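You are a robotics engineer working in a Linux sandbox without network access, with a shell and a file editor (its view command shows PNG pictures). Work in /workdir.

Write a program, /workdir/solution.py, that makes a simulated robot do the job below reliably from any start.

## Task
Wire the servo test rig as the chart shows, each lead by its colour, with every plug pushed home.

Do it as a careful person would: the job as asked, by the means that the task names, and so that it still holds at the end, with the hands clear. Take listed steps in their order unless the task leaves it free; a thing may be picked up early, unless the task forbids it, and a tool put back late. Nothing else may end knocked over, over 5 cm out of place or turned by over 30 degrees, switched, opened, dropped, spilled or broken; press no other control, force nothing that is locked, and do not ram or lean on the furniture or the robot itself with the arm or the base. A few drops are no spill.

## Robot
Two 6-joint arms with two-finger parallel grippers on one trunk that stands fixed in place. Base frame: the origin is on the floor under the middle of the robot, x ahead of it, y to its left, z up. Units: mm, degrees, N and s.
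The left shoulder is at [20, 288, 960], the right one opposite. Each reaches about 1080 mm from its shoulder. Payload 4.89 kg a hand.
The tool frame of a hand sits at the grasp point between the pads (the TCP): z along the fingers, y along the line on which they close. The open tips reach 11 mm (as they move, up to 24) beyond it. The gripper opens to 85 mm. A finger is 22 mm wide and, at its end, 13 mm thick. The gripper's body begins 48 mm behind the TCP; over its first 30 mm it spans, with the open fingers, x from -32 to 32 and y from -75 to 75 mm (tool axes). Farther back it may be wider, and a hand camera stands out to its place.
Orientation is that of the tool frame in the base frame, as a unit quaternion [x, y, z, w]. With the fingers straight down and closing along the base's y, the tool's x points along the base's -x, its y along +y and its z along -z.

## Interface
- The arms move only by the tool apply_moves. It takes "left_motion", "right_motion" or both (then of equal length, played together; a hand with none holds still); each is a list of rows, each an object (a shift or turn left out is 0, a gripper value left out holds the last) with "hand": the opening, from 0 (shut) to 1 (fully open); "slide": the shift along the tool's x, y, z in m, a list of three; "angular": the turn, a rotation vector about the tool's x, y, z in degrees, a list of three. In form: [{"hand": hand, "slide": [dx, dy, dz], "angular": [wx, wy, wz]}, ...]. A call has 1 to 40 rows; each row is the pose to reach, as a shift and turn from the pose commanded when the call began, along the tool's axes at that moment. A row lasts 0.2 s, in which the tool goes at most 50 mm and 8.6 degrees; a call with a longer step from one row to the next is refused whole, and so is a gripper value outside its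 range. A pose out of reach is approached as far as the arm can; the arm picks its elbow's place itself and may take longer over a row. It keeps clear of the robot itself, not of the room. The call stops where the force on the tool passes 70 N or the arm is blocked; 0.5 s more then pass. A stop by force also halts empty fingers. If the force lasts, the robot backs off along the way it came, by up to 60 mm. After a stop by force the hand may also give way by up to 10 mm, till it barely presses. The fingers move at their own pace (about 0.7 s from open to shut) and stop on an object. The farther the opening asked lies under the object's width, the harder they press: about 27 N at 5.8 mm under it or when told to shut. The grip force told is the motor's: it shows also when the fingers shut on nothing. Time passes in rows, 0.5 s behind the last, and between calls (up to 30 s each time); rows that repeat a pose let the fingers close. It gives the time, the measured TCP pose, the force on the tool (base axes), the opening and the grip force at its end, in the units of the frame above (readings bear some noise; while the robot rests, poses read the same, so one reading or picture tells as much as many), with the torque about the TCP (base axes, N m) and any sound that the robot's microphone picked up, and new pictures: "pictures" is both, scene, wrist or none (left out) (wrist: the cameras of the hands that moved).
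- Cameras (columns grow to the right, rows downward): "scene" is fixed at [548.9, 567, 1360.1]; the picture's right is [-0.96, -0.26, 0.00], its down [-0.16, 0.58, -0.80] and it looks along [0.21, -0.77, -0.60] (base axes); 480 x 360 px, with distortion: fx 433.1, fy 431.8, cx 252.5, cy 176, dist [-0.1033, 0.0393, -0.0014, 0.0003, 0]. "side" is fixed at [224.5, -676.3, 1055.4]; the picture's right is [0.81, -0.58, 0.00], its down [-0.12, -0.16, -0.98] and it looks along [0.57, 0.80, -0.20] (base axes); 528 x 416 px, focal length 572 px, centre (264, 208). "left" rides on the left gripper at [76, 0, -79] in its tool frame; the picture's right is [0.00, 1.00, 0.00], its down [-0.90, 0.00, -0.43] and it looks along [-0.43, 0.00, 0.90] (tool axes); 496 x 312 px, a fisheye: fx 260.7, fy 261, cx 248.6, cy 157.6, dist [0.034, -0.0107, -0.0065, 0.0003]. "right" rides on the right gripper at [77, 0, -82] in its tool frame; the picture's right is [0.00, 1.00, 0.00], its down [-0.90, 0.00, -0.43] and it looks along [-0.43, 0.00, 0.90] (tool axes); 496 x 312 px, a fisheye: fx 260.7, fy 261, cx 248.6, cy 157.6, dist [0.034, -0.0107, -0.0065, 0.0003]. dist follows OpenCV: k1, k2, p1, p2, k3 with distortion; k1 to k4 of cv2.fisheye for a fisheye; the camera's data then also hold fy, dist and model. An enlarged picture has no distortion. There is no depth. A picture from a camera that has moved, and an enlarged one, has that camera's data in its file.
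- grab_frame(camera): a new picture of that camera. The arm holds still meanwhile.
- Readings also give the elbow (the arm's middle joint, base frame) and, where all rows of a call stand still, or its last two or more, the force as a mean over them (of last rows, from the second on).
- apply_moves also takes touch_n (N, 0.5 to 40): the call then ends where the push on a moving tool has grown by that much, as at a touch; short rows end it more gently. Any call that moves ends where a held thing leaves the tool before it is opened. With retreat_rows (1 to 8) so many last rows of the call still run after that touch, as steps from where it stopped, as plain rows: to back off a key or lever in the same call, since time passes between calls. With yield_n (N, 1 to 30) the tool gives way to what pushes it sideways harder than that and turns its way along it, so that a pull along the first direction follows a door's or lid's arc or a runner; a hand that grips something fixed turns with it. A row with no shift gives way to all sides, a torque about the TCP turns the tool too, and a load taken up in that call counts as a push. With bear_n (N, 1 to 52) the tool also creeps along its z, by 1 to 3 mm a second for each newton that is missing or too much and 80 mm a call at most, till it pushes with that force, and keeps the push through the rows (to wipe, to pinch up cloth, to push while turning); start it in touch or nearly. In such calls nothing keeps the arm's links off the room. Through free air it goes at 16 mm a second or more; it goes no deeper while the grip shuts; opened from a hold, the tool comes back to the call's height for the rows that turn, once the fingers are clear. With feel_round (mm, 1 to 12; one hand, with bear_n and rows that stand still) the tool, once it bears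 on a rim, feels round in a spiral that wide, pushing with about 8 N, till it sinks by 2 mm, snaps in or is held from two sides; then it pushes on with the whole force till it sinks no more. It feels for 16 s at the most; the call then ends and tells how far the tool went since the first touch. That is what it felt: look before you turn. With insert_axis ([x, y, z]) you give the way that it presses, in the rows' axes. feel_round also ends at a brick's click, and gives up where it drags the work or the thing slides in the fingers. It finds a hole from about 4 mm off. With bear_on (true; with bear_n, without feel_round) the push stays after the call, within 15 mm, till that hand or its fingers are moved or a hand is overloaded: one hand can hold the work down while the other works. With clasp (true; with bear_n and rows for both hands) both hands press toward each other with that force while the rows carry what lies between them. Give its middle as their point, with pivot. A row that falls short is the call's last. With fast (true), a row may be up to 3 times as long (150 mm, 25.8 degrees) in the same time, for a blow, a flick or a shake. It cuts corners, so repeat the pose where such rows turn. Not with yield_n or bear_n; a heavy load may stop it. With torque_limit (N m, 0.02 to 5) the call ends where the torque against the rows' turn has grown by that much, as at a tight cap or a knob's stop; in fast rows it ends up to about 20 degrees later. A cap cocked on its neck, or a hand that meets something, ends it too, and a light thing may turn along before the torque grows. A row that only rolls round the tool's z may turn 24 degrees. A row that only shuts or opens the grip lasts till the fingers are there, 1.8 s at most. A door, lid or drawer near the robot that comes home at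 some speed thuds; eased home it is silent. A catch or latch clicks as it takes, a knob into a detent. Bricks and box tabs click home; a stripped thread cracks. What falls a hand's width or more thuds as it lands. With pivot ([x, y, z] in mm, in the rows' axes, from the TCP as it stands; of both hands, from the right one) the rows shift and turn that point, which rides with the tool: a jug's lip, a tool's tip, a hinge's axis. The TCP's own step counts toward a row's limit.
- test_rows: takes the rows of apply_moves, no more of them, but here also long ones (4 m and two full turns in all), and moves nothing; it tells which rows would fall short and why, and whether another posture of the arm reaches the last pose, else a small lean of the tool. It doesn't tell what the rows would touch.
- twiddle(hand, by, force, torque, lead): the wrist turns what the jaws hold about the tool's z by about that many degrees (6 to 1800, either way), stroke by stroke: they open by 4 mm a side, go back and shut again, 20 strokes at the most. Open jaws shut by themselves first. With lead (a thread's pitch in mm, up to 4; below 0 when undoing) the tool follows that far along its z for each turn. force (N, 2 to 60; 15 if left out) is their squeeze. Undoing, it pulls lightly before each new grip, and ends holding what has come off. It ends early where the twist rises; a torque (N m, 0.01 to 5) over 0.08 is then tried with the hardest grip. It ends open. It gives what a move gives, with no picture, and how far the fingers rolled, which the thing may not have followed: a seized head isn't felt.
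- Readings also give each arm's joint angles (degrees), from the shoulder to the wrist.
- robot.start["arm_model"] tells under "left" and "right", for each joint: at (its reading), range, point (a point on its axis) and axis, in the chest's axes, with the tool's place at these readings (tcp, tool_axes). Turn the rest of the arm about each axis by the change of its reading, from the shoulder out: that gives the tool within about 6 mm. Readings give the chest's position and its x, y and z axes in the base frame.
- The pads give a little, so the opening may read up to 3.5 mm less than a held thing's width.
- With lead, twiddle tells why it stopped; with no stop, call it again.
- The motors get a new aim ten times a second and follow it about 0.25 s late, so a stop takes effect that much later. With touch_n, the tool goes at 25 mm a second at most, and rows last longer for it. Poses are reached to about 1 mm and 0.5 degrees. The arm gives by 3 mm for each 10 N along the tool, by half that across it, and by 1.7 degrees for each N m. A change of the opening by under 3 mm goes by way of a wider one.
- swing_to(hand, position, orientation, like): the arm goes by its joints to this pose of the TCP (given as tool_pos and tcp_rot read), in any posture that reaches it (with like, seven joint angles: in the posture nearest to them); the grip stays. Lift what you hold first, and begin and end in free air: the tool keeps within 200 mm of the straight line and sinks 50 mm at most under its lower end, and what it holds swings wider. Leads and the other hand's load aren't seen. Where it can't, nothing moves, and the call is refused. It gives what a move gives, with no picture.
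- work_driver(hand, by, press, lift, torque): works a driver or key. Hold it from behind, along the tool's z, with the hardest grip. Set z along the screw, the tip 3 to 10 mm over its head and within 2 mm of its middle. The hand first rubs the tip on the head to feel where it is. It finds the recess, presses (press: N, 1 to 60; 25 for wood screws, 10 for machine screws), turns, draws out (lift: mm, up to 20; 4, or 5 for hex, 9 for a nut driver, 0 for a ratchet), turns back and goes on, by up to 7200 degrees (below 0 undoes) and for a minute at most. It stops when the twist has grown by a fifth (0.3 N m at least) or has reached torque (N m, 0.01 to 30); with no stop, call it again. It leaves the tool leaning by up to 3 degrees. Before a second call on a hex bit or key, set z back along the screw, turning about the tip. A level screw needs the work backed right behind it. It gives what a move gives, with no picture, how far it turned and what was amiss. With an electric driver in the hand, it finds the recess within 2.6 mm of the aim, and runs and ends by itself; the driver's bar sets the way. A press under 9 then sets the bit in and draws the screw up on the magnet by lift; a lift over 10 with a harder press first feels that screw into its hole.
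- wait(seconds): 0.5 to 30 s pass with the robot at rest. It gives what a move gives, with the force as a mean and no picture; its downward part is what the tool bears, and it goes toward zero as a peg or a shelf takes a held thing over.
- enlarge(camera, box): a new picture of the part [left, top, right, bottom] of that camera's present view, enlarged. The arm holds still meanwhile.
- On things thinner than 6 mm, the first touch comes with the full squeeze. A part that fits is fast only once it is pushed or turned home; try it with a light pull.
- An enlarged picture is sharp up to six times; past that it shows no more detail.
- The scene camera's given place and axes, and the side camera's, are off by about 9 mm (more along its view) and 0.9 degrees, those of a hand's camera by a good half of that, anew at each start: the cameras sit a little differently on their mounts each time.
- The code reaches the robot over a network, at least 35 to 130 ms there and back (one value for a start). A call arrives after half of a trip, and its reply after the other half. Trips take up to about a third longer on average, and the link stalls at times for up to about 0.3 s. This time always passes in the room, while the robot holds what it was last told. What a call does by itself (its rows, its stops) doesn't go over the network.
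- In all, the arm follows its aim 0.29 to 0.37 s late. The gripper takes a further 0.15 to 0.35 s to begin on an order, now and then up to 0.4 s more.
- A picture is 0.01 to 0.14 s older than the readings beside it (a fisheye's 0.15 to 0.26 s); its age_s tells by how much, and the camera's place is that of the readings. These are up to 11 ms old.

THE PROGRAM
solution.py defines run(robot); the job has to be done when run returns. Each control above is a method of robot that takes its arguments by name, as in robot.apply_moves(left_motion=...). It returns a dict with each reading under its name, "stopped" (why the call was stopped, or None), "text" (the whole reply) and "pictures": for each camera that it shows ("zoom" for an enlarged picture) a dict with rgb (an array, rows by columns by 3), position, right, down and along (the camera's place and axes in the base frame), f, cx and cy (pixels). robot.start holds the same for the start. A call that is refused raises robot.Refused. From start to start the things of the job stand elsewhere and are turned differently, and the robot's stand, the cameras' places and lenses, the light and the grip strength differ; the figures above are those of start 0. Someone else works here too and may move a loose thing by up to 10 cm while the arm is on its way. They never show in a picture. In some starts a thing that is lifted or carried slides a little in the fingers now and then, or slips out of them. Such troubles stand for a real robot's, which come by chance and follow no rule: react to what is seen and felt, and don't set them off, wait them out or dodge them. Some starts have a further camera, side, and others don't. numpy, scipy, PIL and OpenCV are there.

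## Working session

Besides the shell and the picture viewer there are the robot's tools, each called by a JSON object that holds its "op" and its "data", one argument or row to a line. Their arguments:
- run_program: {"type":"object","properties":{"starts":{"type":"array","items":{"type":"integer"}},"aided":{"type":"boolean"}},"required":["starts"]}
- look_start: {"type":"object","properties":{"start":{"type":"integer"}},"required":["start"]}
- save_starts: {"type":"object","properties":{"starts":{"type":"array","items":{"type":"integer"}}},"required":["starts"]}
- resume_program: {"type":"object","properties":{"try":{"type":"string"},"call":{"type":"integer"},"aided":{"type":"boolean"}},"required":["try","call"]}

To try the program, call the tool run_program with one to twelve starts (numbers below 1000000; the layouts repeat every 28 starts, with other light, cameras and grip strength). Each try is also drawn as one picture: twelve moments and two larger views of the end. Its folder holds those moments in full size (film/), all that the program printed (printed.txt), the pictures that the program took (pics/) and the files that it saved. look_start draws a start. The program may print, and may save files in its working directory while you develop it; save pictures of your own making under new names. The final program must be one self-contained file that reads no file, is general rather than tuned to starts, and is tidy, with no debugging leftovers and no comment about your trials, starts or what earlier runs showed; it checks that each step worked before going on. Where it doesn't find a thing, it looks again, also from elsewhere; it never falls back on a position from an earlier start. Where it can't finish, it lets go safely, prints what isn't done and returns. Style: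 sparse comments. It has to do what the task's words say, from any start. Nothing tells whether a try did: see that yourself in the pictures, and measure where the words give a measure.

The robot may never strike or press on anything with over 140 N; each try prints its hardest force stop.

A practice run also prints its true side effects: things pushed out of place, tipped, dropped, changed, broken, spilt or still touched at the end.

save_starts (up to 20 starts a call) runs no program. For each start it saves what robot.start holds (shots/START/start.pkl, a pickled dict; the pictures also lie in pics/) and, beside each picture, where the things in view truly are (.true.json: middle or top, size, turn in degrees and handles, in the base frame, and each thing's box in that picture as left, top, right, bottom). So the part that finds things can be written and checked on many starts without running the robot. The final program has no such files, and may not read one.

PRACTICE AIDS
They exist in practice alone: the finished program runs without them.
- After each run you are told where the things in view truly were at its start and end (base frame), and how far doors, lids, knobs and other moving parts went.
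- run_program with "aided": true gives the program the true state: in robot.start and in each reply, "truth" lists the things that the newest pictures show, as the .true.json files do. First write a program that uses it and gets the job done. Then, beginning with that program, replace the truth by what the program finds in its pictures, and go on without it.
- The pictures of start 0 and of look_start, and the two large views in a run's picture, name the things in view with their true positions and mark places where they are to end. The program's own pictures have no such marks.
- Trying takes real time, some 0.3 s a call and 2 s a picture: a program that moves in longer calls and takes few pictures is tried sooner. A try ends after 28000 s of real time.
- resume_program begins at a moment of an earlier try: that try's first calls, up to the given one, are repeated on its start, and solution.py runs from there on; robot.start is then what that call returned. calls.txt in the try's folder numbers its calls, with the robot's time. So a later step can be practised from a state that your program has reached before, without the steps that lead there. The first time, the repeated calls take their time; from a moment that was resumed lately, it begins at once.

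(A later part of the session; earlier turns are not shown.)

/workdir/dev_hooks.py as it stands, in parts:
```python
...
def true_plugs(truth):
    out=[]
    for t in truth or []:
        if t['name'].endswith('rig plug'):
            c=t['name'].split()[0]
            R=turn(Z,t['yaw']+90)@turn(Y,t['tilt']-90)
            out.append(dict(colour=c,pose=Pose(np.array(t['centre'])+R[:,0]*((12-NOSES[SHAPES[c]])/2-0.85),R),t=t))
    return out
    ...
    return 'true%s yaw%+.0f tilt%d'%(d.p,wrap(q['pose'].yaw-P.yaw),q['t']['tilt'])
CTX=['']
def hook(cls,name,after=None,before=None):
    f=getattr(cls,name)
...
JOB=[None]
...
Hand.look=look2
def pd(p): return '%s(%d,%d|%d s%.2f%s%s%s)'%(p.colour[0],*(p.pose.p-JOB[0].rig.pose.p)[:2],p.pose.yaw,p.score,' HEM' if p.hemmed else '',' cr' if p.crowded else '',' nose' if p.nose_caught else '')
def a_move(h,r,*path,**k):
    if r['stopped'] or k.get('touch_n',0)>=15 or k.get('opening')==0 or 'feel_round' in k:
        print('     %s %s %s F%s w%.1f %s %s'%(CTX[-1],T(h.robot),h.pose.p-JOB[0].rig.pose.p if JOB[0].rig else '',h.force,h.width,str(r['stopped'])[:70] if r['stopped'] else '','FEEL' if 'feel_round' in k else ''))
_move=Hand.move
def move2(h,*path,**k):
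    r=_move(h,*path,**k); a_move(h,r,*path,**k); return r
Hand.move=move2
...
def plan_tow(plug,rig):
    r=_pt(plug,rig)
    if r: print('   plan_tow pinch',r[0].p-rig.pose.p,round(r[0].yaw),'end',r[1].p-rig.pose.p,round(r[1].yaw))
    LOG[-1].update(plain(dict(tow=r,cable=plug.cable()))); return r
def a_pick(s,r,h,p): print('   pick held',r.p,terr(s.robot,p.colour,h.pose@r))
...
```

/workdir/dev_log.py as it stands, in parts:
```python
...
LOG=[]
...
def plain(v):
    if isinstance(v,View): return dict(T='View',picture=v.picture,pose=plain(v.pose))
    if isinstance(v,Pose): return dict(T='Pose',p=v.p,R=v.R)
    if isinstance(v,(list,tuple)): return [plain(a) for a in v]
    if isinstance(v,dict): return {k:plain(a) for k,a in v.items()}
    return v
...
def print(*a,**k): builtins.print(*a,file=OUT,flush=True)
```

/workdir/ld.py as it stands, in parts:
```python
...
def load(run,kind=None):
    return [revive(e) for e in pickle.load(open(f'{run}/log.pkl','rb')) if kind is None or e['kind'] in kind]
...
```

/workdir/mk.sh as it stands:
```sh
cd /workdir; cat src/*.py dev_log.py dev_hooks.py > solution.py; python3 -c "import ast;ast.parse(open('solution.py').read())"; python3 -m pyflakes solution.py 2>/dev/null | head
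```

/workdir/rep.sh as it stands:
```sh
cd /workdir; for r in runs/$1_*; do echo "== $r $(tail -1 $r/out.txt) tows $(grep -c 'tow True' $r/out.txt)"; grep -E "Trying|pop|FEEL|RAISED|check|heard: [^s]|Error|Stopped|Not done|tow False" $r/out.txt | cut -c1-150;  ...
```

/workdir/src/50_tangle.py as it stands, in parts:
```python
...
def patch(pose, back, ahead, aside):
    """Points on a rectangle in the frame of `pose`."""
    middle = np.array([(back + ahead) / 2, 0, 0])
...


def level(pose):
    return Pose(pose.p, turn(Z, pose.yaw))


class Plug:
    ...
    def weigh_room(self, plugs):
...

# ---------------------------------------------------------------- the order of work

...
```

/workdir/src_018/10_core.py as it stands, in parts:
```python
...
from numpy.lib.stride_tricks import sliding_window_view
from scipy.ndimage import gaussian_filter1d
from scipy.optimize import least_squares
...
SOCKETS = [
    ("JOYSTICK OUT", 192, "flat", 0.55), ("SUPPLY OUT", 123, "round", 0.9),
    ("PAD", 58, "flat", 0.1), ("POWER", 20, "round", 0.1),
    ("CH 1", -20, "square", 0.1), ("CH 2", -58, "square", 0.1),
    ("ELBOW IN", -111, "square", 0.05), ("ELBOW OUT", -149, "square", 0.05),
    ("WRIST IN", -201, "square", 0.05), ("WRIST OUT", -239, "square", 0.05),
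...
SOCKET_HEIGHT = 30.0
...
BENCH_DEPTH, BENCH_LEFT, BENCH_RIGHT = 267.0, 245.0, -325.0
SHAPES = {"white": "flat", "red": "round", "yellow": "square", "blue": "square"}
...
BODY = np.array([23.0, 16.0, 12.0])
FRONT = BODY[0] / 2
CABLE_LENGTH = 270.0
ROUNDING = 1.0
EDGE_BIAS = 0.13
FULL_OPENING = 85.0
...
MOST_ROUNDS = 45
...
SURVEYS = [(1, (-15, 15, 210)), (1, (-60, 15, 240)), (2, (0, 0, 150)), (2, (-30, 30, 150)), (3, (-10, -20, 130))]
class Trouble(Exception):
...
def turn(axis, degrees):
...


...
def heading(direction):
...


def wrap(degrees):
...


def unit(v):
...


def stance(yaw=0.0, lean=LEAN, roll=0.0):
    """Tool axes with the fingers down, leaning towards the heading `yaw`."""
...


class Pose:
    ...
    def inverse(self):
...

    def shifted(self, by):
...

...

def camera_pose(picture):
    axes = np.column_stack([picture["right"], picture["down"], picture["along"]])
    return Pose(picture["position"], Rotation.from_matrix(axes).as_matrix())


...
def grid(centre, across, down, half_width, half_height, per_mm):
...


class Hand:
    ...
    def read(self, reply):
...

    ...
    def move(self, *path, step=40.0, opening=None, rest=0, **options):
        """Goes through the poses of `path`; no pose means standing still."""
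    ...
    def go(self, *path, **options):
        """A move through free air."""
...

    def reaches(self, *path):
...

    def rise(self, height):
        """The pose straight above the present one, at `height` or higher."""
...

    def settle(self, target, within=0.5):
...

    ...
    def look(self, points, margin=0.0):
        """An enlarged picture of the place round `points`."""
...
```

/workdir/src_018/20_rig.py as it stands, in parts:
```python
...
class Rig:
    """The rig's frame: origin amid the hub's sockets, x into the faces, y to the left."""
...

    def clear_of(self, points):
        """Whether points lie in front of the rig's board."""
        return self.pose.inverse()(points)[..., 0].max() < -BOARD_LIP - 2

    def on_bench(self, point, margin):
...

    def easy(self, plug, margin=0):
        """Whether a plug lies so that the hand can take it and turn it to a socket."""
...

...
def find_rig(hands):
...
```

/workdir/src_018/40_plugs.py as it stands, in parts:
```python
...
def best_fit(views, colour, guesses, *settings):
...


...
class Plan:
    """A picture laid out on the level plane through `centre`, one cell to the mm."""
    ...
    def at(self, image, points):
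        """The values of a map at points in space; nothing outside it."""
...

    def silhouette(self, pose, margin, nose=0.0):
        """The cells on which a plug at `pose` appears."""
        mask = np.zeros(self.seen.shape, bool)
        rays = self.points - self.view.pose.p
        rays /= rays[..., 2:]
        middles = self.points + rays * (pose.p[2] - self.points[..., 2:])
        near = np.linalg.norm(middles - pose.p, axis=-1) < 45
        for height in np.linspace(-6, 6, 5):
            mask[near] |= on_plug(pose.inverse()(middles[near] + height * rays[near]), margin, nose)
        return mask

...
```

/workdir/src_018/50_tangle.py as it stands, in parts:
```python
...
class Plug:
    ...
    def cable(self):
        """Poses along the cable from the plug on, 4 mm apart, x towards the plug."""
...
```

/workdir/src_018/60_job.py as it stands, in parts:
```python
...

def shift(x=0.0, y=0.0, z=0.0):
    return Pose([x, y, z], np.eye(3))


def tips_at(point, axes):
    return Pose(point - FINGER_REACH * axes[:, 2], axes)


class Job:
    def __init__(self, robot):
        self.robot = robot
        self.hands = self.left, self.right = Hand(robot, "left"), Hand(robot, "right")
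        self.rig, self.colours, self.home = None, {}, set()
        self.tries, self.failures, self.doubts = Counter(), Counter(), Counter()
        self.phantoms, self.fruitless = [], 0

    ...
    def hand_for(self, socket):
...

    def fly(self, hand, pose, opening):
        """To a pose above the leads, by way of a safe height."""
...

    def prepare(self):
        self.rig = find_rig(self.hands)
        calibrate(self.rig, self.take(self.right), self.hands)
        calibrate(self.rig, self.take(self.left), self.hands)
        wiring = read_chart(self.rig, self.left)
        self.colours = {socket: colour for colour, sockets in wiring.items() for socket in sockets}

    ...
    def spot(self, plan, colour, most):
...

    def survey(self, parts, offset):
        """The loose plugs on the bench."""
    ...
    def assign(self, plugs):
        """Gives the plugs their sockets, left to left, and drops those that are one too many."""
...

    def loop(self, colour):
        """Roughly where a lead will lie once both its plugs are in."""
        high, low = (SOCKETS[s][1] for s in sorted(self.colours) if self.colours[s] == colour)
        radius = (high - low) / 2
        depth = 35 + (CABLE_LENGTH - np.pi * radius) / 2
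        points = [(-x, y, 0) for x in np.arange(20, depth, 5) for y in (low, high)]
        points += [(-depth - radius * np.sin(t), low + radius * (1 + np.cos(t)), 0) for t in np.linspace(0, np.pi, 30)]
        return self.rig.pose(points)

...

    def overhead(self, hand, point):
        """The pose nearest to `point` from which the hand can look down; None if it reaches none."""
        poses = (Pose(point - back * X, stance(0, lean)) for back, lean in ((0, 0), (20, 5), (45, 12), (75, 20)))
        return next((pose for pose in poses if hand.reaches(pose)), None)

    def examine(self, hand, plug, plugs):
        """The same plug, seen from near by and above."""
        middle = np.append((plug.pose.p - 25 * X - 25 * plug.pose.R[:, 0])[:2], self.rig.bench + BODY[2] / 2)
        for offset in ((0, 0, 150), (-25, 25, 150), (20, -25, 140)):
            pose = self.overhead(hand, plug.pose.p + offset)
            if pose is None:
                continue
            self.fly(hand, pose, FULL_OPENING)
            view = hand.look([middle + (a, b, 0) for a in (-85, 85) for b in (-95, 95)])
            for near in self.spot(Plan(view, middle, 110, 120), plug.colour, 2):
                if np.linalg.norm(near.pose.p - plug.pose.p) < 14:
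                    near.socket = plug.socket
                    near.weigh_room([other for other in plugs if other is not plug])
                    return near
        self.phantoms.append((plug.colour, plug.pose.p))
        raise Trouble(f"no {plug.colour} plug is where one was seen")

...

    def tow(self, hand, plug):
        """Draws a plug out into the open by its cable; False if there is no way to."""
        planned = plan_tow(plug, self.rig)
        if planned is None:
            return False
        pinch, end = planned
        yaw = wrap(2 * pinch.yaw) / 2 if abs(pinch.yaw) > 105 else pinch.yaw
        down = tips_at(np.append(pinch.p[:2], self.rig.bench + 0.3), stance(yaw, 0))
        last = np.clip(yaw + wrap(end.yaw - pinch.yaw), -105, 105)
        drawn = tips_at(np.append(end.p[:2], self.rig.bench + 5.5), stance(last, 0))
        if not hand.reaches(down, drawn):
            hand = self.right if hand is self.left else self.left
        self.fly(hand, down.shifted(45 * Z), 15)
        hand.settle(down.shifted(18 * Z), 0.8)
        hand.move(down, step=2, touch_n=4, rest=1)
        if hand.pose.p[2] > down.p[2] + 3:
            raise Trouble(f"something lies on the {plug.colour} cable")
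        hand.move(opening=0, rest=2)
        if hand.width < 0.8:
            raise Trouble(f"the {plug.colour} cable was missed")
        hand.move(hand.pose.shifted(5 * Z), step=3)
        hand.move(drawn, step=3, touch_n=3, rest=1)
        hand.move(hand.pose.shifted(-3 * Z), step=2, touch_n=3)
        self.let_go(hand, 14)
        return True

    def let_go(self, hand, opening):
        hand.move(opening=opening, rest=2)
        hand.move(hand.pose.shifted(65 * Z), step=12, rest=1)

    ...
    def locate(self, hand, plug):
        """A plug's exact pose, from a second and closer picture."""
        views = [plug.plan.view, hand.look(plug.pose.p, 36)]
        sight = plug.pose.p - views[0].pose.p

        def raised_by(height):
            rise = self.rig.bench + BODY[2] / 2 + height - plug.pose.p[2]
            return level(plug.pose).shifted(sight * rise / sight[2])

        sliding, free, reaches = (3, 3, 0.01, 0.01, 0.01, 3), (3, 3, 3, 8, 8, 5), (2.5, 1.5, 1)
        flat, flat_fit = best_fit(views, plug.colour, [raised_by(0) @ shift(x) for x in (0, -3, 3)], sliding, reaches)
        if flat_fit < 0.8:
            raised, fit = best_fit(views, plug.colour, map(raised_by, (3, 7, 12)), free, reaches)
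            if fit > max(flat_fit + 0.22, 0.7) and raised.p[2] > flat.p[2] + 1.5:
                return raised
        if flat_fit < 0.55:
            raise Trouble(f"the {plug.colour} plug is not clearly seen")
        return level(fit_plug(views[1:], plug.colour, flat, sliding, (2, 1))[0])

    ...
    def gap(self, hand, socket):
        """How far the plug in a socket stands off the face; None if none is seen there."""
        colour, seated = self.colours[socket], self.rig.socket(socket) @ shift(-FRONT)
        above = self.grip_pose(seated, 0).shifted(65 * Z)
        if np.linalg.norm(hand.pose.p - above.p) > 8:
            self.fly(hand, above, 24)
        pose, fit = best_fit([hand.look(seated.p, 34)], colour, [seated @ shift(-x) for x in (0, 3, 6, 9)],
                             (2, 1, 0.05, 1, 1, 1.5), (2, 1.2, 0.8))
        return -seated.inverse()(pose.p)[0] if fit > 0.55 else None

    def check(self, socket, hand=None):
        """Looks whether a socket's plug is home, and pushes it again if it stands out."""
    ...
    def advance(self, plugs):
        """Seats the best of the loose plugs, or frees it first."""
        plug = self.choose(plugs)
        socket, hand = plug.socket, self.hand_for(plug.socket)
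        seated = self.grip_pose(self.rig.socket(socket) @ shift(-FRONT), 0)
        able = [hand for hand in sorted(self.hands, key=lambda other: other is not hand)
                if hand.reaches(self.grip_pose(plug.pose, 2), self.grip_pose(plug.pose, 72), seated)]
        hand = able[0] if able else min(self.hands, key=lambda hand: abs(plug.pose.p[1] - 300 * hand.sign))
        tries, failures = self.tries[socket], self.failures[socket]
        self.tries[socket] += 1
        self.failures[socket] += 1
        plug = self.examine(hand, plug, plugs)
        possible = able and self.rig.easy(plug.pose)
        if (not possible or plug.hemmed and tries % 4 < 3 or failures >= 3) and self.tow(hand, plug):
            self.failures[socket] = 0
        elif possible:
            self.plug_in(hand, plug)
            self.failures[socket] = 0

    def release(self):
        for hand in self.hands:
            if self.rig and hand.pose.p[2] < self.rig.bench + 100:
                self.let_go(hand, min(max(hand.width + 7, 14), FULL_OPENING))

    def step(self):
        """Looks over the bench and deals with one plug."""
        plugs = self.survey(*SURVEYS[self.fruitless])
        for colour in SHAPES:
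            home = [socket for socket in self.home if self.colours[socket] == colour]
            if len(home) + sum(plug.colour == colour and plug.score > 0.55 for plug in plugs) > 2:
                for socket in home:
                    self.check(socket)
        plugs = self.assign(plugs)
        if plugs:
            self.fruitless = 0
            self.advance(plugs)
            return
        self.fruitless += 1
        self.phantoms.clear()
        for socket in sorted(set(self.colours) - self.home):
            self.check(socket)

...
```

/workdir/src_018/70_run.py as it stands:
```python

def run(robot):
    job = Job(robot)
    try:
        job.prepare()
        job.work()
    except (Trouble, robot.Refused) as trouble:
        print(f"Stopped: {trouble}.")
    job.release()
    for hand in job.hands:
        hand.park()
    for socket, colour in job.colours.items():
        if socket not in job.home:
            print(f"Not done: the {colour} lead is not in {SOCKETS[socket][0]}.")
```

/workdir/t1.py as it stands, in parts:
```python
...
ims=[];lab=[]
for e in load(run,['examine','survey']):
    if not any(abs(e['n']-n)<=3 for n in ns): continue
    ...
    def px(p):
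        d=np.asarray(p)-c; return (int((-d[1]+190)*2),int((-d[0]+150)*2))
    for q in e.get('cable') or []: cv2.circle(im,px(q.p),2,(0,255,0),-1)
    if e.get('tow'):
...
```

```bash
cd /workdir && python3 - <<'E'
import re
def sub(path,old,new,count=1):
    s=open(path).read(); assert s.count(old)>=1,(path,old); open(path,'w').write(s.replace(old,new,count))
s=open('src/50_tangle.py').read()
s=s[:s.index('# ---------------------------------------------------------------- the order of work')]
s+='''# ---------------------------------------------------------------- cables

def course(one, other):
    """Roughly where a lead's cable lies between plugs at these two poses."""
    ends, ways = [one(-TAIL * X), other(-TAIL * X)], np.array([-one.R[:, 0], other.R[:, 0]])
    curves = [CubicHermiteSpline((0, 1), ends, bulge * ways)(np.linspace(0, 1, 60)) for bulge in range(60, 660, 30)]
    return min(curves, key=lambda curve: abs(np.linalg.norm(np.diff(curve, axis=0), axis=1).sum() - CABLE_LENGTH))


def burial(plug, cable, rig):
    """How likely a cable along these points is to keep the fingers from a plug."""
    x, y, _ = level(plug.pose).inverse()(cable).T
    # Near the sockets a cable hangs high, and the fingers cannot stay above it.
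    aside = np.interp(rig.pose.inverse()(cable)[:, 0], [-100, -55], [11, 24])
    gap = np.hypot(np.maximum(abs(x + 3) - 13, 0), np.maximum(abs(y) - aside, 0)).min()
    return np.interp(gap, [0, 10, 30], [0.8, 0.2, 0])


def trace(plan, colour, plug, length):
    """Points along the cable that leaves a plug at the pose `plug`."""
    share = plan.shares[colour] * plan.cables[colour]
    poses, unseen = [Pose(plan.under(plug(-TAIL * X)), level(plug).R)], 0
    while len(poses) * STRIDE < length and unseen < 6:
        def likeness(bend):
            return plan.at(share, (poses[-1] @ swivel(bend))(grid(-9 * X, Y, X, 1, 7, 1))).mean() - abs(bend) / 300

        step = poses[-1] @ swivel(0.6 * max(range(-20, 21, 2), key=likeness)) @ shift(-STRIDE)
        weights = plan.at(share, step(grid(np.zeros(3), Y, X, 4, 1, 1))).sum(axis=0)
        unseen = 0 if weights.sum() > 4 else unseen + 1
        poses.append(step @ shift(0, weights @ np.arange(-4, 5) / (weights.sum() + 1)))
    return np.array([pose.p for pose in poses[:len(poses) - unseen]])


def beside(line, plan, colour, clutter):
    """The part of `clutter` that is not the traced cable itself."""
    apart = np.linalg.norm(plan.points[..., None, :2] - line[:, :2], axis=-1).min(axis=-1) > 5
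    return clutter & apart | plan.crossing(colour)


def pinches(line, plan, clutter, rig):
    """Where the fingers have room on a traced cable: how far along it, and the pose, x to its start."""
    for count in range(1, len(line) - 2, 2):
        stretch = line[max(0, count - 3):count + 4]
        pose = Pose(line[count], turn(Z, heading(stretch[0] - stretch[-1])))
        bow = pose.inverse()(stretch)[:, 1]
        pose = pose @ shift(0, (bow.min() + bow.max()) / 2)
        if (np.ptp(bow) < 5 and plan.at(clutter, patch(pose, -14, 14, 22)).sum() <= 1
                and rig.clear_of(patch(pose, -12, 12, 22)) and rig.on_bench(pose.p, 14)):
            yield count * STRIDE, pose


def landing_cost(plan, clutter, rig, plug, pinch):
    """How ill it would suit to leave a plug at the pose `plug`, with the fingers at `pinch`."""
    fingers = patch(pinch, -12, 12, 22)
    if not (rig.clear_of(fingers) and rig.on_bench(pinch.p, 12) and rig.on_bench(plug.p, 30)):
        return np.inf
    return (0.6 * plan.at(clutter, patch(plug, -22, 26, 16)).sum()
            + 0.1 * plan.at(clutter, patch(plug, -22, 14, 32)).sum() + 0.3 * plan.at(clutter, fingers).sum()
            + 30 * (not rig.easy(plug, 10)) + 6 * (not rig.on_bench(pinch.p, 45)))


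def towed(plug, start, end):
    """The poses that a plug goes through as its cable is drawn from `start` to `end`."""
    length, poses = np.linalg.norm((plug.p - start)[:2]), [plug]
    for point in np.linspace(start, end, 7)[1:]:
        tow = unit((poses[-1].p - point) * (1, 1, 0))
        poses.append(Pose(point + length * tow, turn(Z, heading(tow))))
    return poses


def plan_tow(plug, rig):
    """Where to pinch a plug's cable and where to draw it, so that the plug comes to lie free."""
    plan, options = plug.plan, []
    line = trace(plan, plug.colour, plug.pose, 130)
    clutter = beside(line, plan, plug.colour, plug.clutter)
    for (along, pinch), bearing, distance in product(pinches(line, plan, clutter, rig), range(-100, 101, 20),
                                                     (20, 35, 50, 70, 90)):
        end = (pinch @ swivel(bearing))(-distance * X)
        path = towed(level(plug.pose), pinch.p, end)
        end = Pose(end, path[-1].R)
        swept = np.concatenate([patch(pose, -12, 12, 8) for pose in path[1:]])
        cost = (landing_cost(plan, clutter, rig, path[-1], end)
                + 0.04 * plan.at(clutter, swept).sum() + 0.5 * plan.at(plug.bodies, swept).sum()
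                + distance / 20 + along / 10 + abs(bearing) / 40 + abs(path[-1].yaw) / 20)
        options.append((cost, pinch, end))
    return cheapest(options)


def plan_haul(plan, colour, seat, side, rig):
    """For a lead whose one plug is at `seat` and whose other is out of sight: where to pinch
    its cable and where to lay it, in a wide bend and rather to `side`, so that the plug shows."""
    line = trace(plan, colour, seat, CABLE_LENGTH - 10)
    clutter = beside(line, plan, colour, np.any(list(plan.cables.values()), axis=0))
    options = []
    for (along, pinch), straight, bend in product(pinches(line, plan, clutter, rig), (0.2, 0.35, 0.5, 0.65),
                                                  (-105, -80, -60, 60, 80, 105)):
        radius = along * (1 - straight) / np.radians(bend)
        end = seat @ shift(-TAIL - along * straight, radius) @ swivel(-bend) @ shift(0, -radius)
        plug = end @ shift(along - CABLE_LENGTH - TAIL) @ swivel(180)
        cost = landing_cost(plan, clutter, rig, plug, end) + 10 * (bend * side < 0) + 300 / abs(radius) - along / 4
        options.append((cost, pinch, end))
    return cheapest(options)


def cheapest(options):
    cost, *option = min(options, key=lambda option: option[0], default=[np.inf])
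    return option if cost < np.inf else None
'''
open('src/50_tangle.py','w').write(s)

c='src/10_core.py'
sub(c,'from scipy.ndimage','from scipy.interpolate import CubicHermiteSpline\nfrom scipy.ndimage')
sub(c,'CABLE_LENGTH = 270.0\n','TAIL = 22.0\nCABLE_LENGTH = 290.0\nSTRIDE = 4.0\n')
sub(c,'def camera_pose(picture):','''def shift(x=0.0, y=0.0, z=0.0):
    return Pose([x, y, z], np.eye(3))


def swivel(degrees):
    return Pose(np.zeros(3), turn(Z, degrees))


def camera_pose(picture):''')
sub('src/20_rig.py','''    def clear_of(self''','''    def seat(self, index):
        """The pose of a plug that is home."""
        return self.socket(index) @ shift(-FRONT)

    def clear_of(self''')
p='src/40_plugs.py'
sub(p,'''    def silhouette(self''','''    def under(self, point):
        """Where a point in space appears on the plane."""
        ray = point - self.view.pose.p
        return point + ray * (self.points[0, 0, 2] - point[2]) / ray[2]

    def crossing(self, colour):
        """The cells that show a coloured lead other than this one."""
        return np.any([mask for name, mask in self.cables.items() if name not in (colour, "white")], axis=0)

    def silhouette(self''')

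j='src/60_job.py'
s=open(j).read()
s=s.replace('''def shift(x=0.0, y=0.0, z=0.0):
    return Pose([x, y, z], np.eye(3))


''','')
s=s.replace('self.rig.socket(socket) @ shift(-FRONT)','self.rig.seat(socket)')
a,b=s.index('    def loop(self'),s.index('    def overhead(self')
s=s[:a]+'''    def mate(self, socket):
        return next(other for other, colour in self.colours.items() if other != socket and colour == self.colours[socket])

    def choose(self, plugs):
        """The plug to begin with, so that as few as possible have to be freed from under a cable."""
        rig, loose = self.rig, {plug.socket: plug for plug in plugs}

        @cache
        def lie(colour, seated):
            return course(*[rig.seat(socket) if socket in seated or socket not in loose else loose[socket].pose
                            for socket in self.colours if self.colours[socket] == colour])

        @cache
        def cover(plug, colour, seated):
            if not seated:
                return colour in plug.hemmed_by
            return 0.5 * awkward[plug] if colour == plug.colour else burial(plug, lie(colour, seated), rig)

        def cost(plug, seated):
            mate, home = self.mate(plug.socket), self.home | seated | {plug.socket}
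            stuck = max(cover(plug, colour, frozenset(s for s in seated if self.colours[s] == colour))
                        for colour in SHAPES)
            half_done = 0.08 * sum(self.mate(socket) not in home for socket in home)
            if mate in home:
                return stuck + half_done
            if mate not in loose:
                return stuck + half_done + 0.5
            # A lead with both ends loose is easier to draw out; its first end should pull away from the other.
            apart = np.sign(mate - plug.socket) * (rig.seat(plug.socket).p[1] - loose[mate].pose.p[1])
            return 0.7 * max(stuck, awkward[plug]) + half_done + 0.0015 * max(0, 120 - apart)

        @cache
        def rest(seated):
            return min((cost(plug, seated) + rest(seated | {plug.socket})
                        for plug in plugs if plug.socket not in seated), default=0)

        def total(plug):
            doubt = 0.25 * self.failures[plug.socket] + 0.1 * max(0, self.tries[plug.socket] - 2)
            doubt += 2 * max(0, 0.55 - plug.score) + 0.15 * bool(plug.hemmed_by or awkward[plug])
            return doubt + cost(plug, frozenset()) + rest(frozenset([plug.socket]))

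        awkward = {plug: not rig.easy(plug.pose) for plug in plugs}
        return min(plugs, key=total)

'''+s[b:]
s=s.replace('''                if np.linalg.norm(near.pose.p - plug.pose.p) < 14:''','''                if near.score > 0.42 and np.linalg.norm(near.pose.p - plug.pose.p) < 14:''')
a,b=s.index('    def tow(self'),s.index('    def let_go(self')
s=s[:a]+'''    def drag(self, hand, colour, pinch, end, lift):
        """Pinches a cable and takes it, lifted by so much, to `end`."""
        yaw = wrap(2 * pinch.yaw) / 2 if abs(pinch.yaw) > 105 else pinch.yaw
        yaws = yaw, np.clip(yaw + wrap(end.yaw - pinch.yaw), -110, 110)
        down, drawn = (tips_at(np.append(pose.p[:2], self.rig.bench + 0.3), stance(yaw, 0))
                       for pose, yaw in zip((pinch, end), yaws))
        if not hand.reaches(down, drawn):
            hand = self.right if hand is self.left else self.left
        self.fly(hand, down.shifted(45 * Z), 15)
        hand.settle(down.shifted(18 * Z), 0.8)
        hand.move(down, step=2, touch_n=4, rest=1)
        if hand.pose.p[2] > down.p[2] + 3:
            raise Trouble(f"something lies on the {colour} cable")
        hand.move(opening=0, rest=2)
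        if not 0.8 < hand.width < 9:
            raise Trouble(f"the {colour} cable was missed")
        hand.move(hand.pose.shifted(5 * Z), step=3)
        raised = hand.pose.shifted((lift - 5) * (Z + 0.4 * X))
        hand.move(raised, drawn.shifted(lift * Z), step=3, touch_n=3, rest=1)
        hand.move(hand.pose.shifted(Z * (drawn.p[2] + 2 - hand.pose.p[2])), step=2, touch_n=3)
        # A bent cable would fling its plug if it were let go at once.
        for opening in (6, 10):
            hand.move(opening=opening, rest=1)
        self.let_go(hand, 14)

    def tow(self, hand, plug):
        """Draws a plug out into the open by its cable; False if there is no way to."""
        planned = plan_tow(plug, self.rig)
        if planned:
            self.drag(hand, plug.colour, *planned, 5)
        return bool(planned)

    def haul(self, socket):
        """Brings the lost plug for a socket into sight by the cable from its other end; False if it cannot."""
        seat, hand = self.rig.seat(self.mate(socket)), self.hand_for(socket)
        middle = seat([FRONT - BENCH_DEPTH / 2, 0, BODY[2] / 2 - SOCKET_HEIGHT])
        pose = self.overhead(hand, middle + (-20, 0, 230))
        if pose is None:
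            return False
        self.fly(hand, pose, FULL_OPENING)
        view = hand.look([middle + (a, b, 0) for a in (-135, 135) for b in (-190, 190)])
        planned = plan_haul(Plan(view, middle, 135, 190), self.colours[socket], seat, self.mate(socket) - socket, self.rig)
        if planned:
            self.drag(hand, self.colours[socket], *planned, 80)
        return bool(planned)

'''+s[b:]
old=s[s.index('        if flat_fit < 0.8:'):s.index('        if flat_fit < 0.55:')]
s=s.replace(old,'''        raised, fit = best_fit(views, plug.colour, map(raised_by, (3, 7, 12)), free, reaches)
        margin = 0 if abs(raised.R[2, 0]) > 0.155 else 0.22
        if fit > max(flat_fit + margin, 0.7) and raised.p[2] > flat.p[2] + 1.5:
            return raised
''')
s=s.replace('''        plug = self.examine(hand, plug, plugs)
        possible''','''        plug = self.examine(hand, plug, plugs)
        self.fruitless = 0
        possible''').replace('plug.hemmed and tries','plug.hemmed_by and tries')
a=s.index('    def step(self')
s=s[:a]+'''    def recover(self):
        """Looks for missing plugs in their sockets and at the ends of their cables."""
        self.phantoms.clear()
        for socket in sorted(set(self.colours) - self.home):
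            if not self.check(socket) and self.fruitless >= 3 and self.mate(socket) in self.home:
                self.hauls[socket] += 1
                if self.hauls[socket] <= 4 and self.haul(socket):
                    self.fruitless = 0

    def step(self):
        """Looks over the bench and deals with one plug."""
        self.fruitless += 1
        plugs = self.survey(*SURVEYS[self.fruitless - 1])
        for colour in SHAPES:
            home = [socket for socket in self.home if self.colours[socket] == colour]
            if len(home) + sum(plug.colour == colour and plug.score > 0.55 for plug in plugs) > 2:
                for socket in home:
                    self.check(socket)
        plugs = self.assign(plugs)
        if plugs:
            self.advance(plugs)
        else:
            self.recover()

    def done(self):
        return len(self.home) == len(self.colours) and all([self.check(socket) for socket in sorted(self.home)])

    def attempt(self, action):
        try:
            return action()
        except (Trouble, self.robot.Refused) as trouble:
            print(f"Setback: {trouble}.")
            self.release()

    def work(self):
        for _ in range(3):
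            if not self.colours:
                self.attempt(self.prepare)
        for _ in range(MOST_ROUNDS):
            if not self.colours or self.attempt(self.done) or self.fruitless == len(SURVEYS):
                return
            self.attempt(self.step)
'''
s=s.replace('self.tries, self.failures, self.doubts = Counter(), Counter(), Counter()','self.tries, self.failures, self.doubts, self.hauls = (Counter() for _ in range(4))')
s=s.replace('''        self.rig = find_rig(self.hands)
''','''        for hand in self.hands:
            hand.mount_error = np.zeros(6)
            hand.go(hand.rise(960))
        self.rig = find_rig(self.hands)
''')
open(j,'w').write(s)
open('src/70_run.py','w').write('''

def run(robot):
    job = Job(robot)
    for stage in (job.work, job.release, job.left.park, job.right.park):
        try:
            stage()
        except (Trouble, robot.Refused) as trouble:
            print(f"Stopped: {trouble}.")
    if not job.colours:
        print("Not done: no lead is wired.")
    for socket, colour in job.colours.items():
        if socket not in job.home:
            print(f"Not done: the {colour} lead is not in {SOCKETS[socket][0]}.")
''')
E
grep -n "hemmed\b" src/*.py
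```

```text
(no output)
```

```bash
cd /workdir && python3 - <<'E'
j='src/60_job.py'
s=open(j).read()
old=s[s.index('            if mate in home:\n'):s.index('            # A lead with both ends loose')]
s=s.replace(old,'''            if mate in home or mate not in loose:
                return stuck + half_done
''')
open(j,'w').write(s)
E
cat > e10.py <<'E'
exec(open('ld.py').read())
import sys,time
from multiprocessing import Pool
def mkjob(rig):
    J=Job.__new__(Job); J.rig=Rig(rig); J.colours={0:'white',2:'white',1:'red',3:'red',5:'yellow',6:'yellow',7:'blue',8:'blue'}
    J.home=set(); J.tries,J.failures=Counter(),Counter(); return J
def plugs_of(J,views):
    found=[]
    for e in views:
        low,high=(-75,BENCH_LEFT) if e['side']=='left' else (BENCH_RIGHT,20)
        half=np.array([BENCH_DEPTH,high-low])/2
        middle=J.rig.pose([-half[0],low+half[1],-24]); plan=Plan(e['view'],middle,*(half-3))
        found+=[p for c in SHAPES for p in J.spot(plan,c,3)]
    plugs=[]
    for p in sorted(found,key=lambda p:-p.score):
        same=[o.pose.p for o in plugs if o.colour==p.colour]
        if len(same)<2 and all(np.linalg.norm(q-p.pose.p)>13 for q in same): plugs.append(p)
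    for p in plugs: p.weigh_room(plugs)
    return J.assign(plugs)
def job(run):
    L=load(run,['survey'])[:2]; J=mkjob(L[0]['rig']); plugs=plugs_of(J,L)
    t=time.time(); p=J.choose(plugs); t=time.time()-t
    return run[5:]+' first %d (%.1fs) '%(p.socket,t)+' '.join('%s%d(%d,%d|%d%s)'%(q.colour[0],q.socket,*(q.pose.p-J.rig.pose.p)[:2],q.pose.yaw,' by '+''.join(c[0] for c in q.hemmed_by) if q.hemmed_by else '') for q in sorted(plugs,key=lambda q:q.socket))
if __name__=='__main__':
    runs=[r for a in sys.argv[1:] for r in sorted(glob.glob(f'runs/{a}_*'))]
    with Pool(2) as p: print('\n'.join(p.map(job,runs)))
E
python3 e10.py 018 014
cat > t2.py <<'E'
exec(open('e10.py').read().split("if __name__")[0])
e=[e for e in load('runs/018_start40',['survey']) if e['n']==325][0]
rig=Rig(e['rig']); seat=rig.seat(0); middle=seat([FRONT-BENCH_DEPTH/2,0,-24])
plan=Plan(e['view'],middle,135,190); t=time.time(); r=plan_haul(plan,'white',seat,0-2,rig); print(time.time()-t)
line=trace(plan,'white',seat,280); print(len(line),line[-1]-rig.pose.p)
print([(q.p-rig.pose.p,q.yaw) for q in r])
E
python3 t2.py
```

```text
1.571594476699829
66 [-267.1  166.7  -24. ]
[(array([-249.1,  180.2,  -24. ]), np.float64(20.749932259789837)), (array([-213.8,   80.5,    0. ]), np.float64(79.93521494129334))]multiprocessing.pool.RemoteTraceback: 
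"""
Traceback (most recent call last):
  File "/workdir/e10.py", line 21, in job
    L=load(run,['survey'])[:2]; J=mkjob(L[0]['rig']); plugs=plugs_of(J,L)
                                        ~^^^
IndexError: list index out of range
"""

The above exception was the direct cause of the following exception:

Traceback (most recent call last):
  File "/workdir/e10.py", line 26, in <module>
    with Pool(2) as p: print('\n'.join(p.map(job,runs)))
                                       ~~~~~^^^^^^^^^^
IndexError: list index out of range
```

```bash
cd /workdir && sed -i 's/for r in sorted(glob.glob(f.runs\/{a}_\*.))\]/for r in sorted(glob.glob(f"runs\/{a}_*")) if "survey" in open(r+"\/out.txt").read()]/' e10.py && python3 e10.py 018 014 017
```

```text
018_start14 first 5 (0.1s) w0(-60,196|19) r1(-61,86|20) w2(-37,131|18) r3(-37,22|17) y5(-79,-60|-18) y6(-102,-124|-20) b7(-68,-202|-13) b8(-83,-269|-15)
018_start19 first 7 (0.2s) w0(-150,180|25) r1(-43,78|12) w2(-122,118|23) r3(-28,12|11) y5(-147,-43|22) y6(-118,-105|24) b7(-153,-158|8) b8(-142,-226|8)
018_start22 first 6 (0.2s) w0(-86,183|13) r1(-59,76|1) w2(-71,116|12) r3(-58,8|6) y5(-108,-30|-17) y6(-127,-95|-16) b7(-77,-164|-5) b8(-83,-232|-6)
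018_start23 first 2 (0.2s) w0(-40,197|6) r1(-62,60|11) w2(-34,129|5) r3(-48,-4|7) y5(-52,-53|-24) y6(-80,-114|-23) b7(-114,-175|4) b8(-110,-243|3)
018_start25 first 2 (0.1s) w0(-51,208|-13) r1(-115,50|-15) w2(-66,143|-11) r3(-133,-15|-11) y5(-54,-34|6) y6(-50,-103|5) b7(-107,-214|26) b8(-76,-275|27)
018_start26 first 1 (0.1s) w0(-93,212|-3) r1(-27,100|-3) w2(-98,145|-2) r3(-31,31|-3) y5(-75,-40|0) y6(-73,-107|1) b7(-82,-217|-17) b8(-102,-282|-19)
018_start27 first 2 (0.2s) w0(-71,223|-3) r1(-76,14|36) w2(-75,156|-1) r3(-33,-38|37) y5(-106,-57|-11 by r) y6(-117,-124|-9 by b) b7(-47,-138|0) b8(-48,-206|0)
018_start29 first 1 (0.2s) w0(-61,208|-15) r1(-87,48|22) w2(-80,142|-14) r3(-60,-14|20) y5(-122,-64|3) y6(-120,-132|1) b7(-42,-175|7) b8(-33,-242|5)
018_start35 first 6 (0.2s) w0(-139,120|-2 by r) r1(-36,114|-3) w2(-143,51|-3 by r) r3(-40,46|-3) y5(-30,-37|-32) y6(-67,-94|-32) b7(-50,-201|-6) b8(-57,-269|-7)
018_start36 first 1 (0.2s) w0(-112,184|10) r1(-31,76|-17) w2(-100,117|7) r3(-47,9|-15) y5(-57,-51|24) y6(-29,-113|25) b7(-109,-155|-19 by y) b8(-132,-219|-19)
018_start37 first 2 (0.2s) w0(-53,182|-25) r1(-134,-1|18) w2(-83,121|-25) r3(-114,-66|17) y5(-35,-34|1) y6(-36,-102|0) b7(-77,-215|-26) b8(-108,-275|-27 by w)
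018_start40 first 6 (0.1s) w0(-138,119|3 by r) r1(-62,121|3) w2(-134,50|2 by r) r3(-58,53|2) y5(-126,-45|16) y6(-107,-109|17) b7(-96,-197|-18) b8(-118,-262|-18)
014_start0 first 6 (0.1s) w0(-105,181|-7) r1(-23,94|-17) w2(-116,114|-8 by r) r3(-41,29|-16) y5(-35,-30|2) y6(-35,-98|1) b7(-82,-198|-6) b8(-89,-266|-7)
014_start10 first 8 (0.2s) w0(-129,181|2) r1(-33,62|-6) w2(-126,113|2) r3(-44,-4|0) y5(-27,-50|-27) y6(-60,-110|-27) b7(-172,-87|-10) b8(-185,-154|-11)
014_start12 first 3 (0.2s) w0(-138,119|3 by r) r1(-61,121|2) w2(-134,50|1 by r) r3(-57,53|3) y5(-126,-45|15) y6(-106,-109|17) b7(-96,-198|-18) b8(-118,-262|-18)
014_start13 first 2 (0.1s) w0(-50,185|-11) r1(-100,60|11) w2(-64,119|-9) r3(-110,11|26) y5(-89,-65|-24) y6(-96,-123|-18) b7(-80,-194|9) b8(-68,-262|8)
014_start15 first 3 (0.1s) w0(-183,118|15 by r) r1(-56,145|-15) w2(-165,52|14 by r) r3(-75,80|-16) y5(-69,-64|9) y6(-57,-132|12) b7(-108,-201|-10) b8(-105,-247|-2)
014_start16 first 7 (0.2s) w0(-159,115|-9 by r) r1(-63,124|-3) w2(-170,47|-9) r3(-67,56|-3) y5(-79,-38|-15) y6(-97,-104|-15) b7(-169,-165|33) b8(-131,-222|32)
014_start20 first 2 (0.1s) w0(-32,212|-21) r1(-53,0|24) w2(-59,149|-22) r3(-25,-60|24) y5(-141,-32|10) y6(-127,-98|12) b7(-78,-205|21) b8(-52,-269|21)
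014_start21 first 7 (0.1s) w0(-53,203|-12) r1(-57,57|3) w2(-67,137|-10) r3(-53,-10|5) y5(-148,-27|17 by y) y6(-165,-56|38 by y) b7(-69,-147|6) b8(-68,-212|0)
014_start8 first 6 (0.1s) w0(-111,185|10) r1(-31,76|-17) w2(-99,118|6) r3(-47,9|-15) y5(-57,-52|24) y6(-29,-114|24) b7(-109,-156|-19 by y) b8(-132,-220|-19)
014_start9 first 2 (0.1s) w0(-55,181|-26) r1(-135,-3|17) w2(-84,120|-23) r3(-114,-67|17) y5(-35,-33|0) y6(-36,-102|0) b7(-77,-215|-27) b8(-108,-276|-27 by w)
017_start1 first 1 (0.1s) w0(-62,208|-15) r1(-87,48|22) w2(-80,143|-13) r3(-60,-12|24) y5(-122,-64|3) y6(-119,-132|1) b7(-42,-174|7) b8(-32,-242|6)
017_start10 first 2 (0.2s) w0(-130,182|4) r1(-34,62|-5) w2(-127,113|2) r3(-45,-5|-7) y5(-28,-49|-25 by w) y6(-60,-109|-27) b7(-172,-87|-10) b8(-185,-154|-11)
017_start11 first 6 (0.1s) w0(-141,177|8) r1(-20,147|-34) w2(-130,110|8) r3(-60,92|-35) y5(-49,-38|1) y6(-51,-106|0) b7(-124,-171|20) b8(-101,-235|19)
017_start14 first 1 (0.1s) w0(-60,195|19) r1(-61,86|20) w2(-37,131|18) r3(-37,22|17) y5(-78,-60|-18) y6(-102,-124|-20) b7(-67,-202|-12) b8(-83,-269|-14)
017_start17 first 2 (0.2s) w0(-60,181|-18) r1(-42,65|-21) w2(-92,127|-20) r3(-66,1|-22) y5(-93,-48|-21) y6(-119,-111|-21) b7(-48,-160|8) b8(-37,-227|7)
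017_start18 first 6 (0.3s) w0(-125,179|-23) r1(-48,127|10) w2(-152,117|-23 by r) r3(-35,60|10) y5(-30,-36|-6) y6(-34,-103|-3) b7(-142,-96|5 by y) b8(-137,-164|4)
017_start2 first 5 (0.2s) w0(-98,198|-23) r1(-92,64|-6) w2(-124,136|-23) r3(-99,-3|-6) y5(-95,-52|11) y6(-83,-119|10) b7(-135,-158|2) b8(-131,-226|3)
017_start27 first 2 (0.2s) w0(-71,224|-4 by w) r1(-76,14|37) w2(-76,156|-1) r3(-34,-38|37) y5(-106,-57|-9 by r) y6(-117,-124|-9 by b) b7(-48,-137|0) b8(-48,-206|-1)
017_start3 first 7 (0.1s) w0(-51,196|-37) r1(-82,82|-33) w2(-93,142|-38) r3(-120,26|-34) y5(-91,-34|-5) y6(-100,-102|-5) b7(-140,-152|16) b8(-121,-217|15)
017_start4 first 1 (0.1s) w0(-123,186|16) r1(-33,72|-12) w2(-106,119|14) r3(-47,5|-11) y5(-89,-48|13) y6(-75,-115|11) b7(-49,-202|-17) b8(-70,-267|-18)
017_start5 first 6 (0.1s) w0(-119,192|-18) r1(-75,75|-21) w2(-141,128|-18) r3(-100,11|-21 by y) y5(-31,-36|-23) y6(-59,-99|-22) b7(-160,-153|-12) b8(-175,-220|-13)
017_start6 first 1 (0.1s) w0(-141,190|-5) r1(-120,62|-6) w2(-148,122|-6) r3(-129,-5|-7) y5(-42,-62|-3) y6(-49,-130|-5) b7(-119,-180|23) b8(-91,-243|24)
```

```bash
cd /workdir && python3 - <<'E'
s=open('dev_hooks.py').read()
s=s.replace("' HEM' if p.hemmed else ''","' HEM'+''.join(c[0] for c in p.hemmed_by) if p.hemmed_by else ''")
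s=s.replace("LOG[-1].update(plain(dict(tow=r,cable=plug.cable()))); return r","""LOG[-1].update(plain(dict(tow=r,line=trace(plug.plan,plug.colour,plug.pose,130)))); return r
_ph=plan_haul
def plan_haul(plan,colour,seat,side,rig):
    r=_ph(plan,colour,seat,side,rig)
    print('   plan_haul',*((r[0].p-rig.pose.p,round(r[0].yaw),'end',r[1].p-rig.pose.p,round(r[1].yaw)) if r else ()))
    LOG[-1].update(plain(dict(tow=r,line=trace(plan,colour,seat,280)))); return r
DRAG=[None]
hook(Job,'drag',before=lambda s,h,c,*a:DRAG.__setitem__(0,c))
hook(Job,'haul')
def tell(h,c,label):
    h.robot.grab_frame(camera='scene'); rig=JOB[0].rig.pose.p
    print('       %-8s tcp%s'%(label,np.round(h.pose.p-rig)),' '.join('%s|%d t%d'%(np.round(q['pose'].p-rig),q['pose'].yaw,q['t']['tilt']) for q in true_plugs(h.robot.truth) if q['colour']==c and (q['pose'].p[0]<rig[0]-16 or q['pose'].p[2]<rig[2]-8)))""")
s=s.replace("""a_move(h,r,*path,**k); return r""","""a_move(h,r,*path,**k)
    if WATCH and 'drag' in CTX and (h.width<14.6 or CTX[-1]=='let_go'): tell(h,DRAG[0],'w%.0f'%h.width)
    return r""")
s=s.replace("CTX=['']","CTX=['']\nWATCH=True")
open('dev_hooks.py','w').write(s)
s=open('t1.py').read()
s=s.replace("for q in e.get('cable') or []: cv2.circle(im,px(q.p),2,(0,255,0),-1)","for q in e.get('line',[]): cv2.circle(im,px(q),2,(0,255,0),-1)").replace("['examine','survey']","['examine','survey','haul']")
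open('t1.py','w').write(s)
E
sed -i 's/Trying|/Setback|haul|/' rep.sh; sh mk.sh
```

```text
(no output)
```

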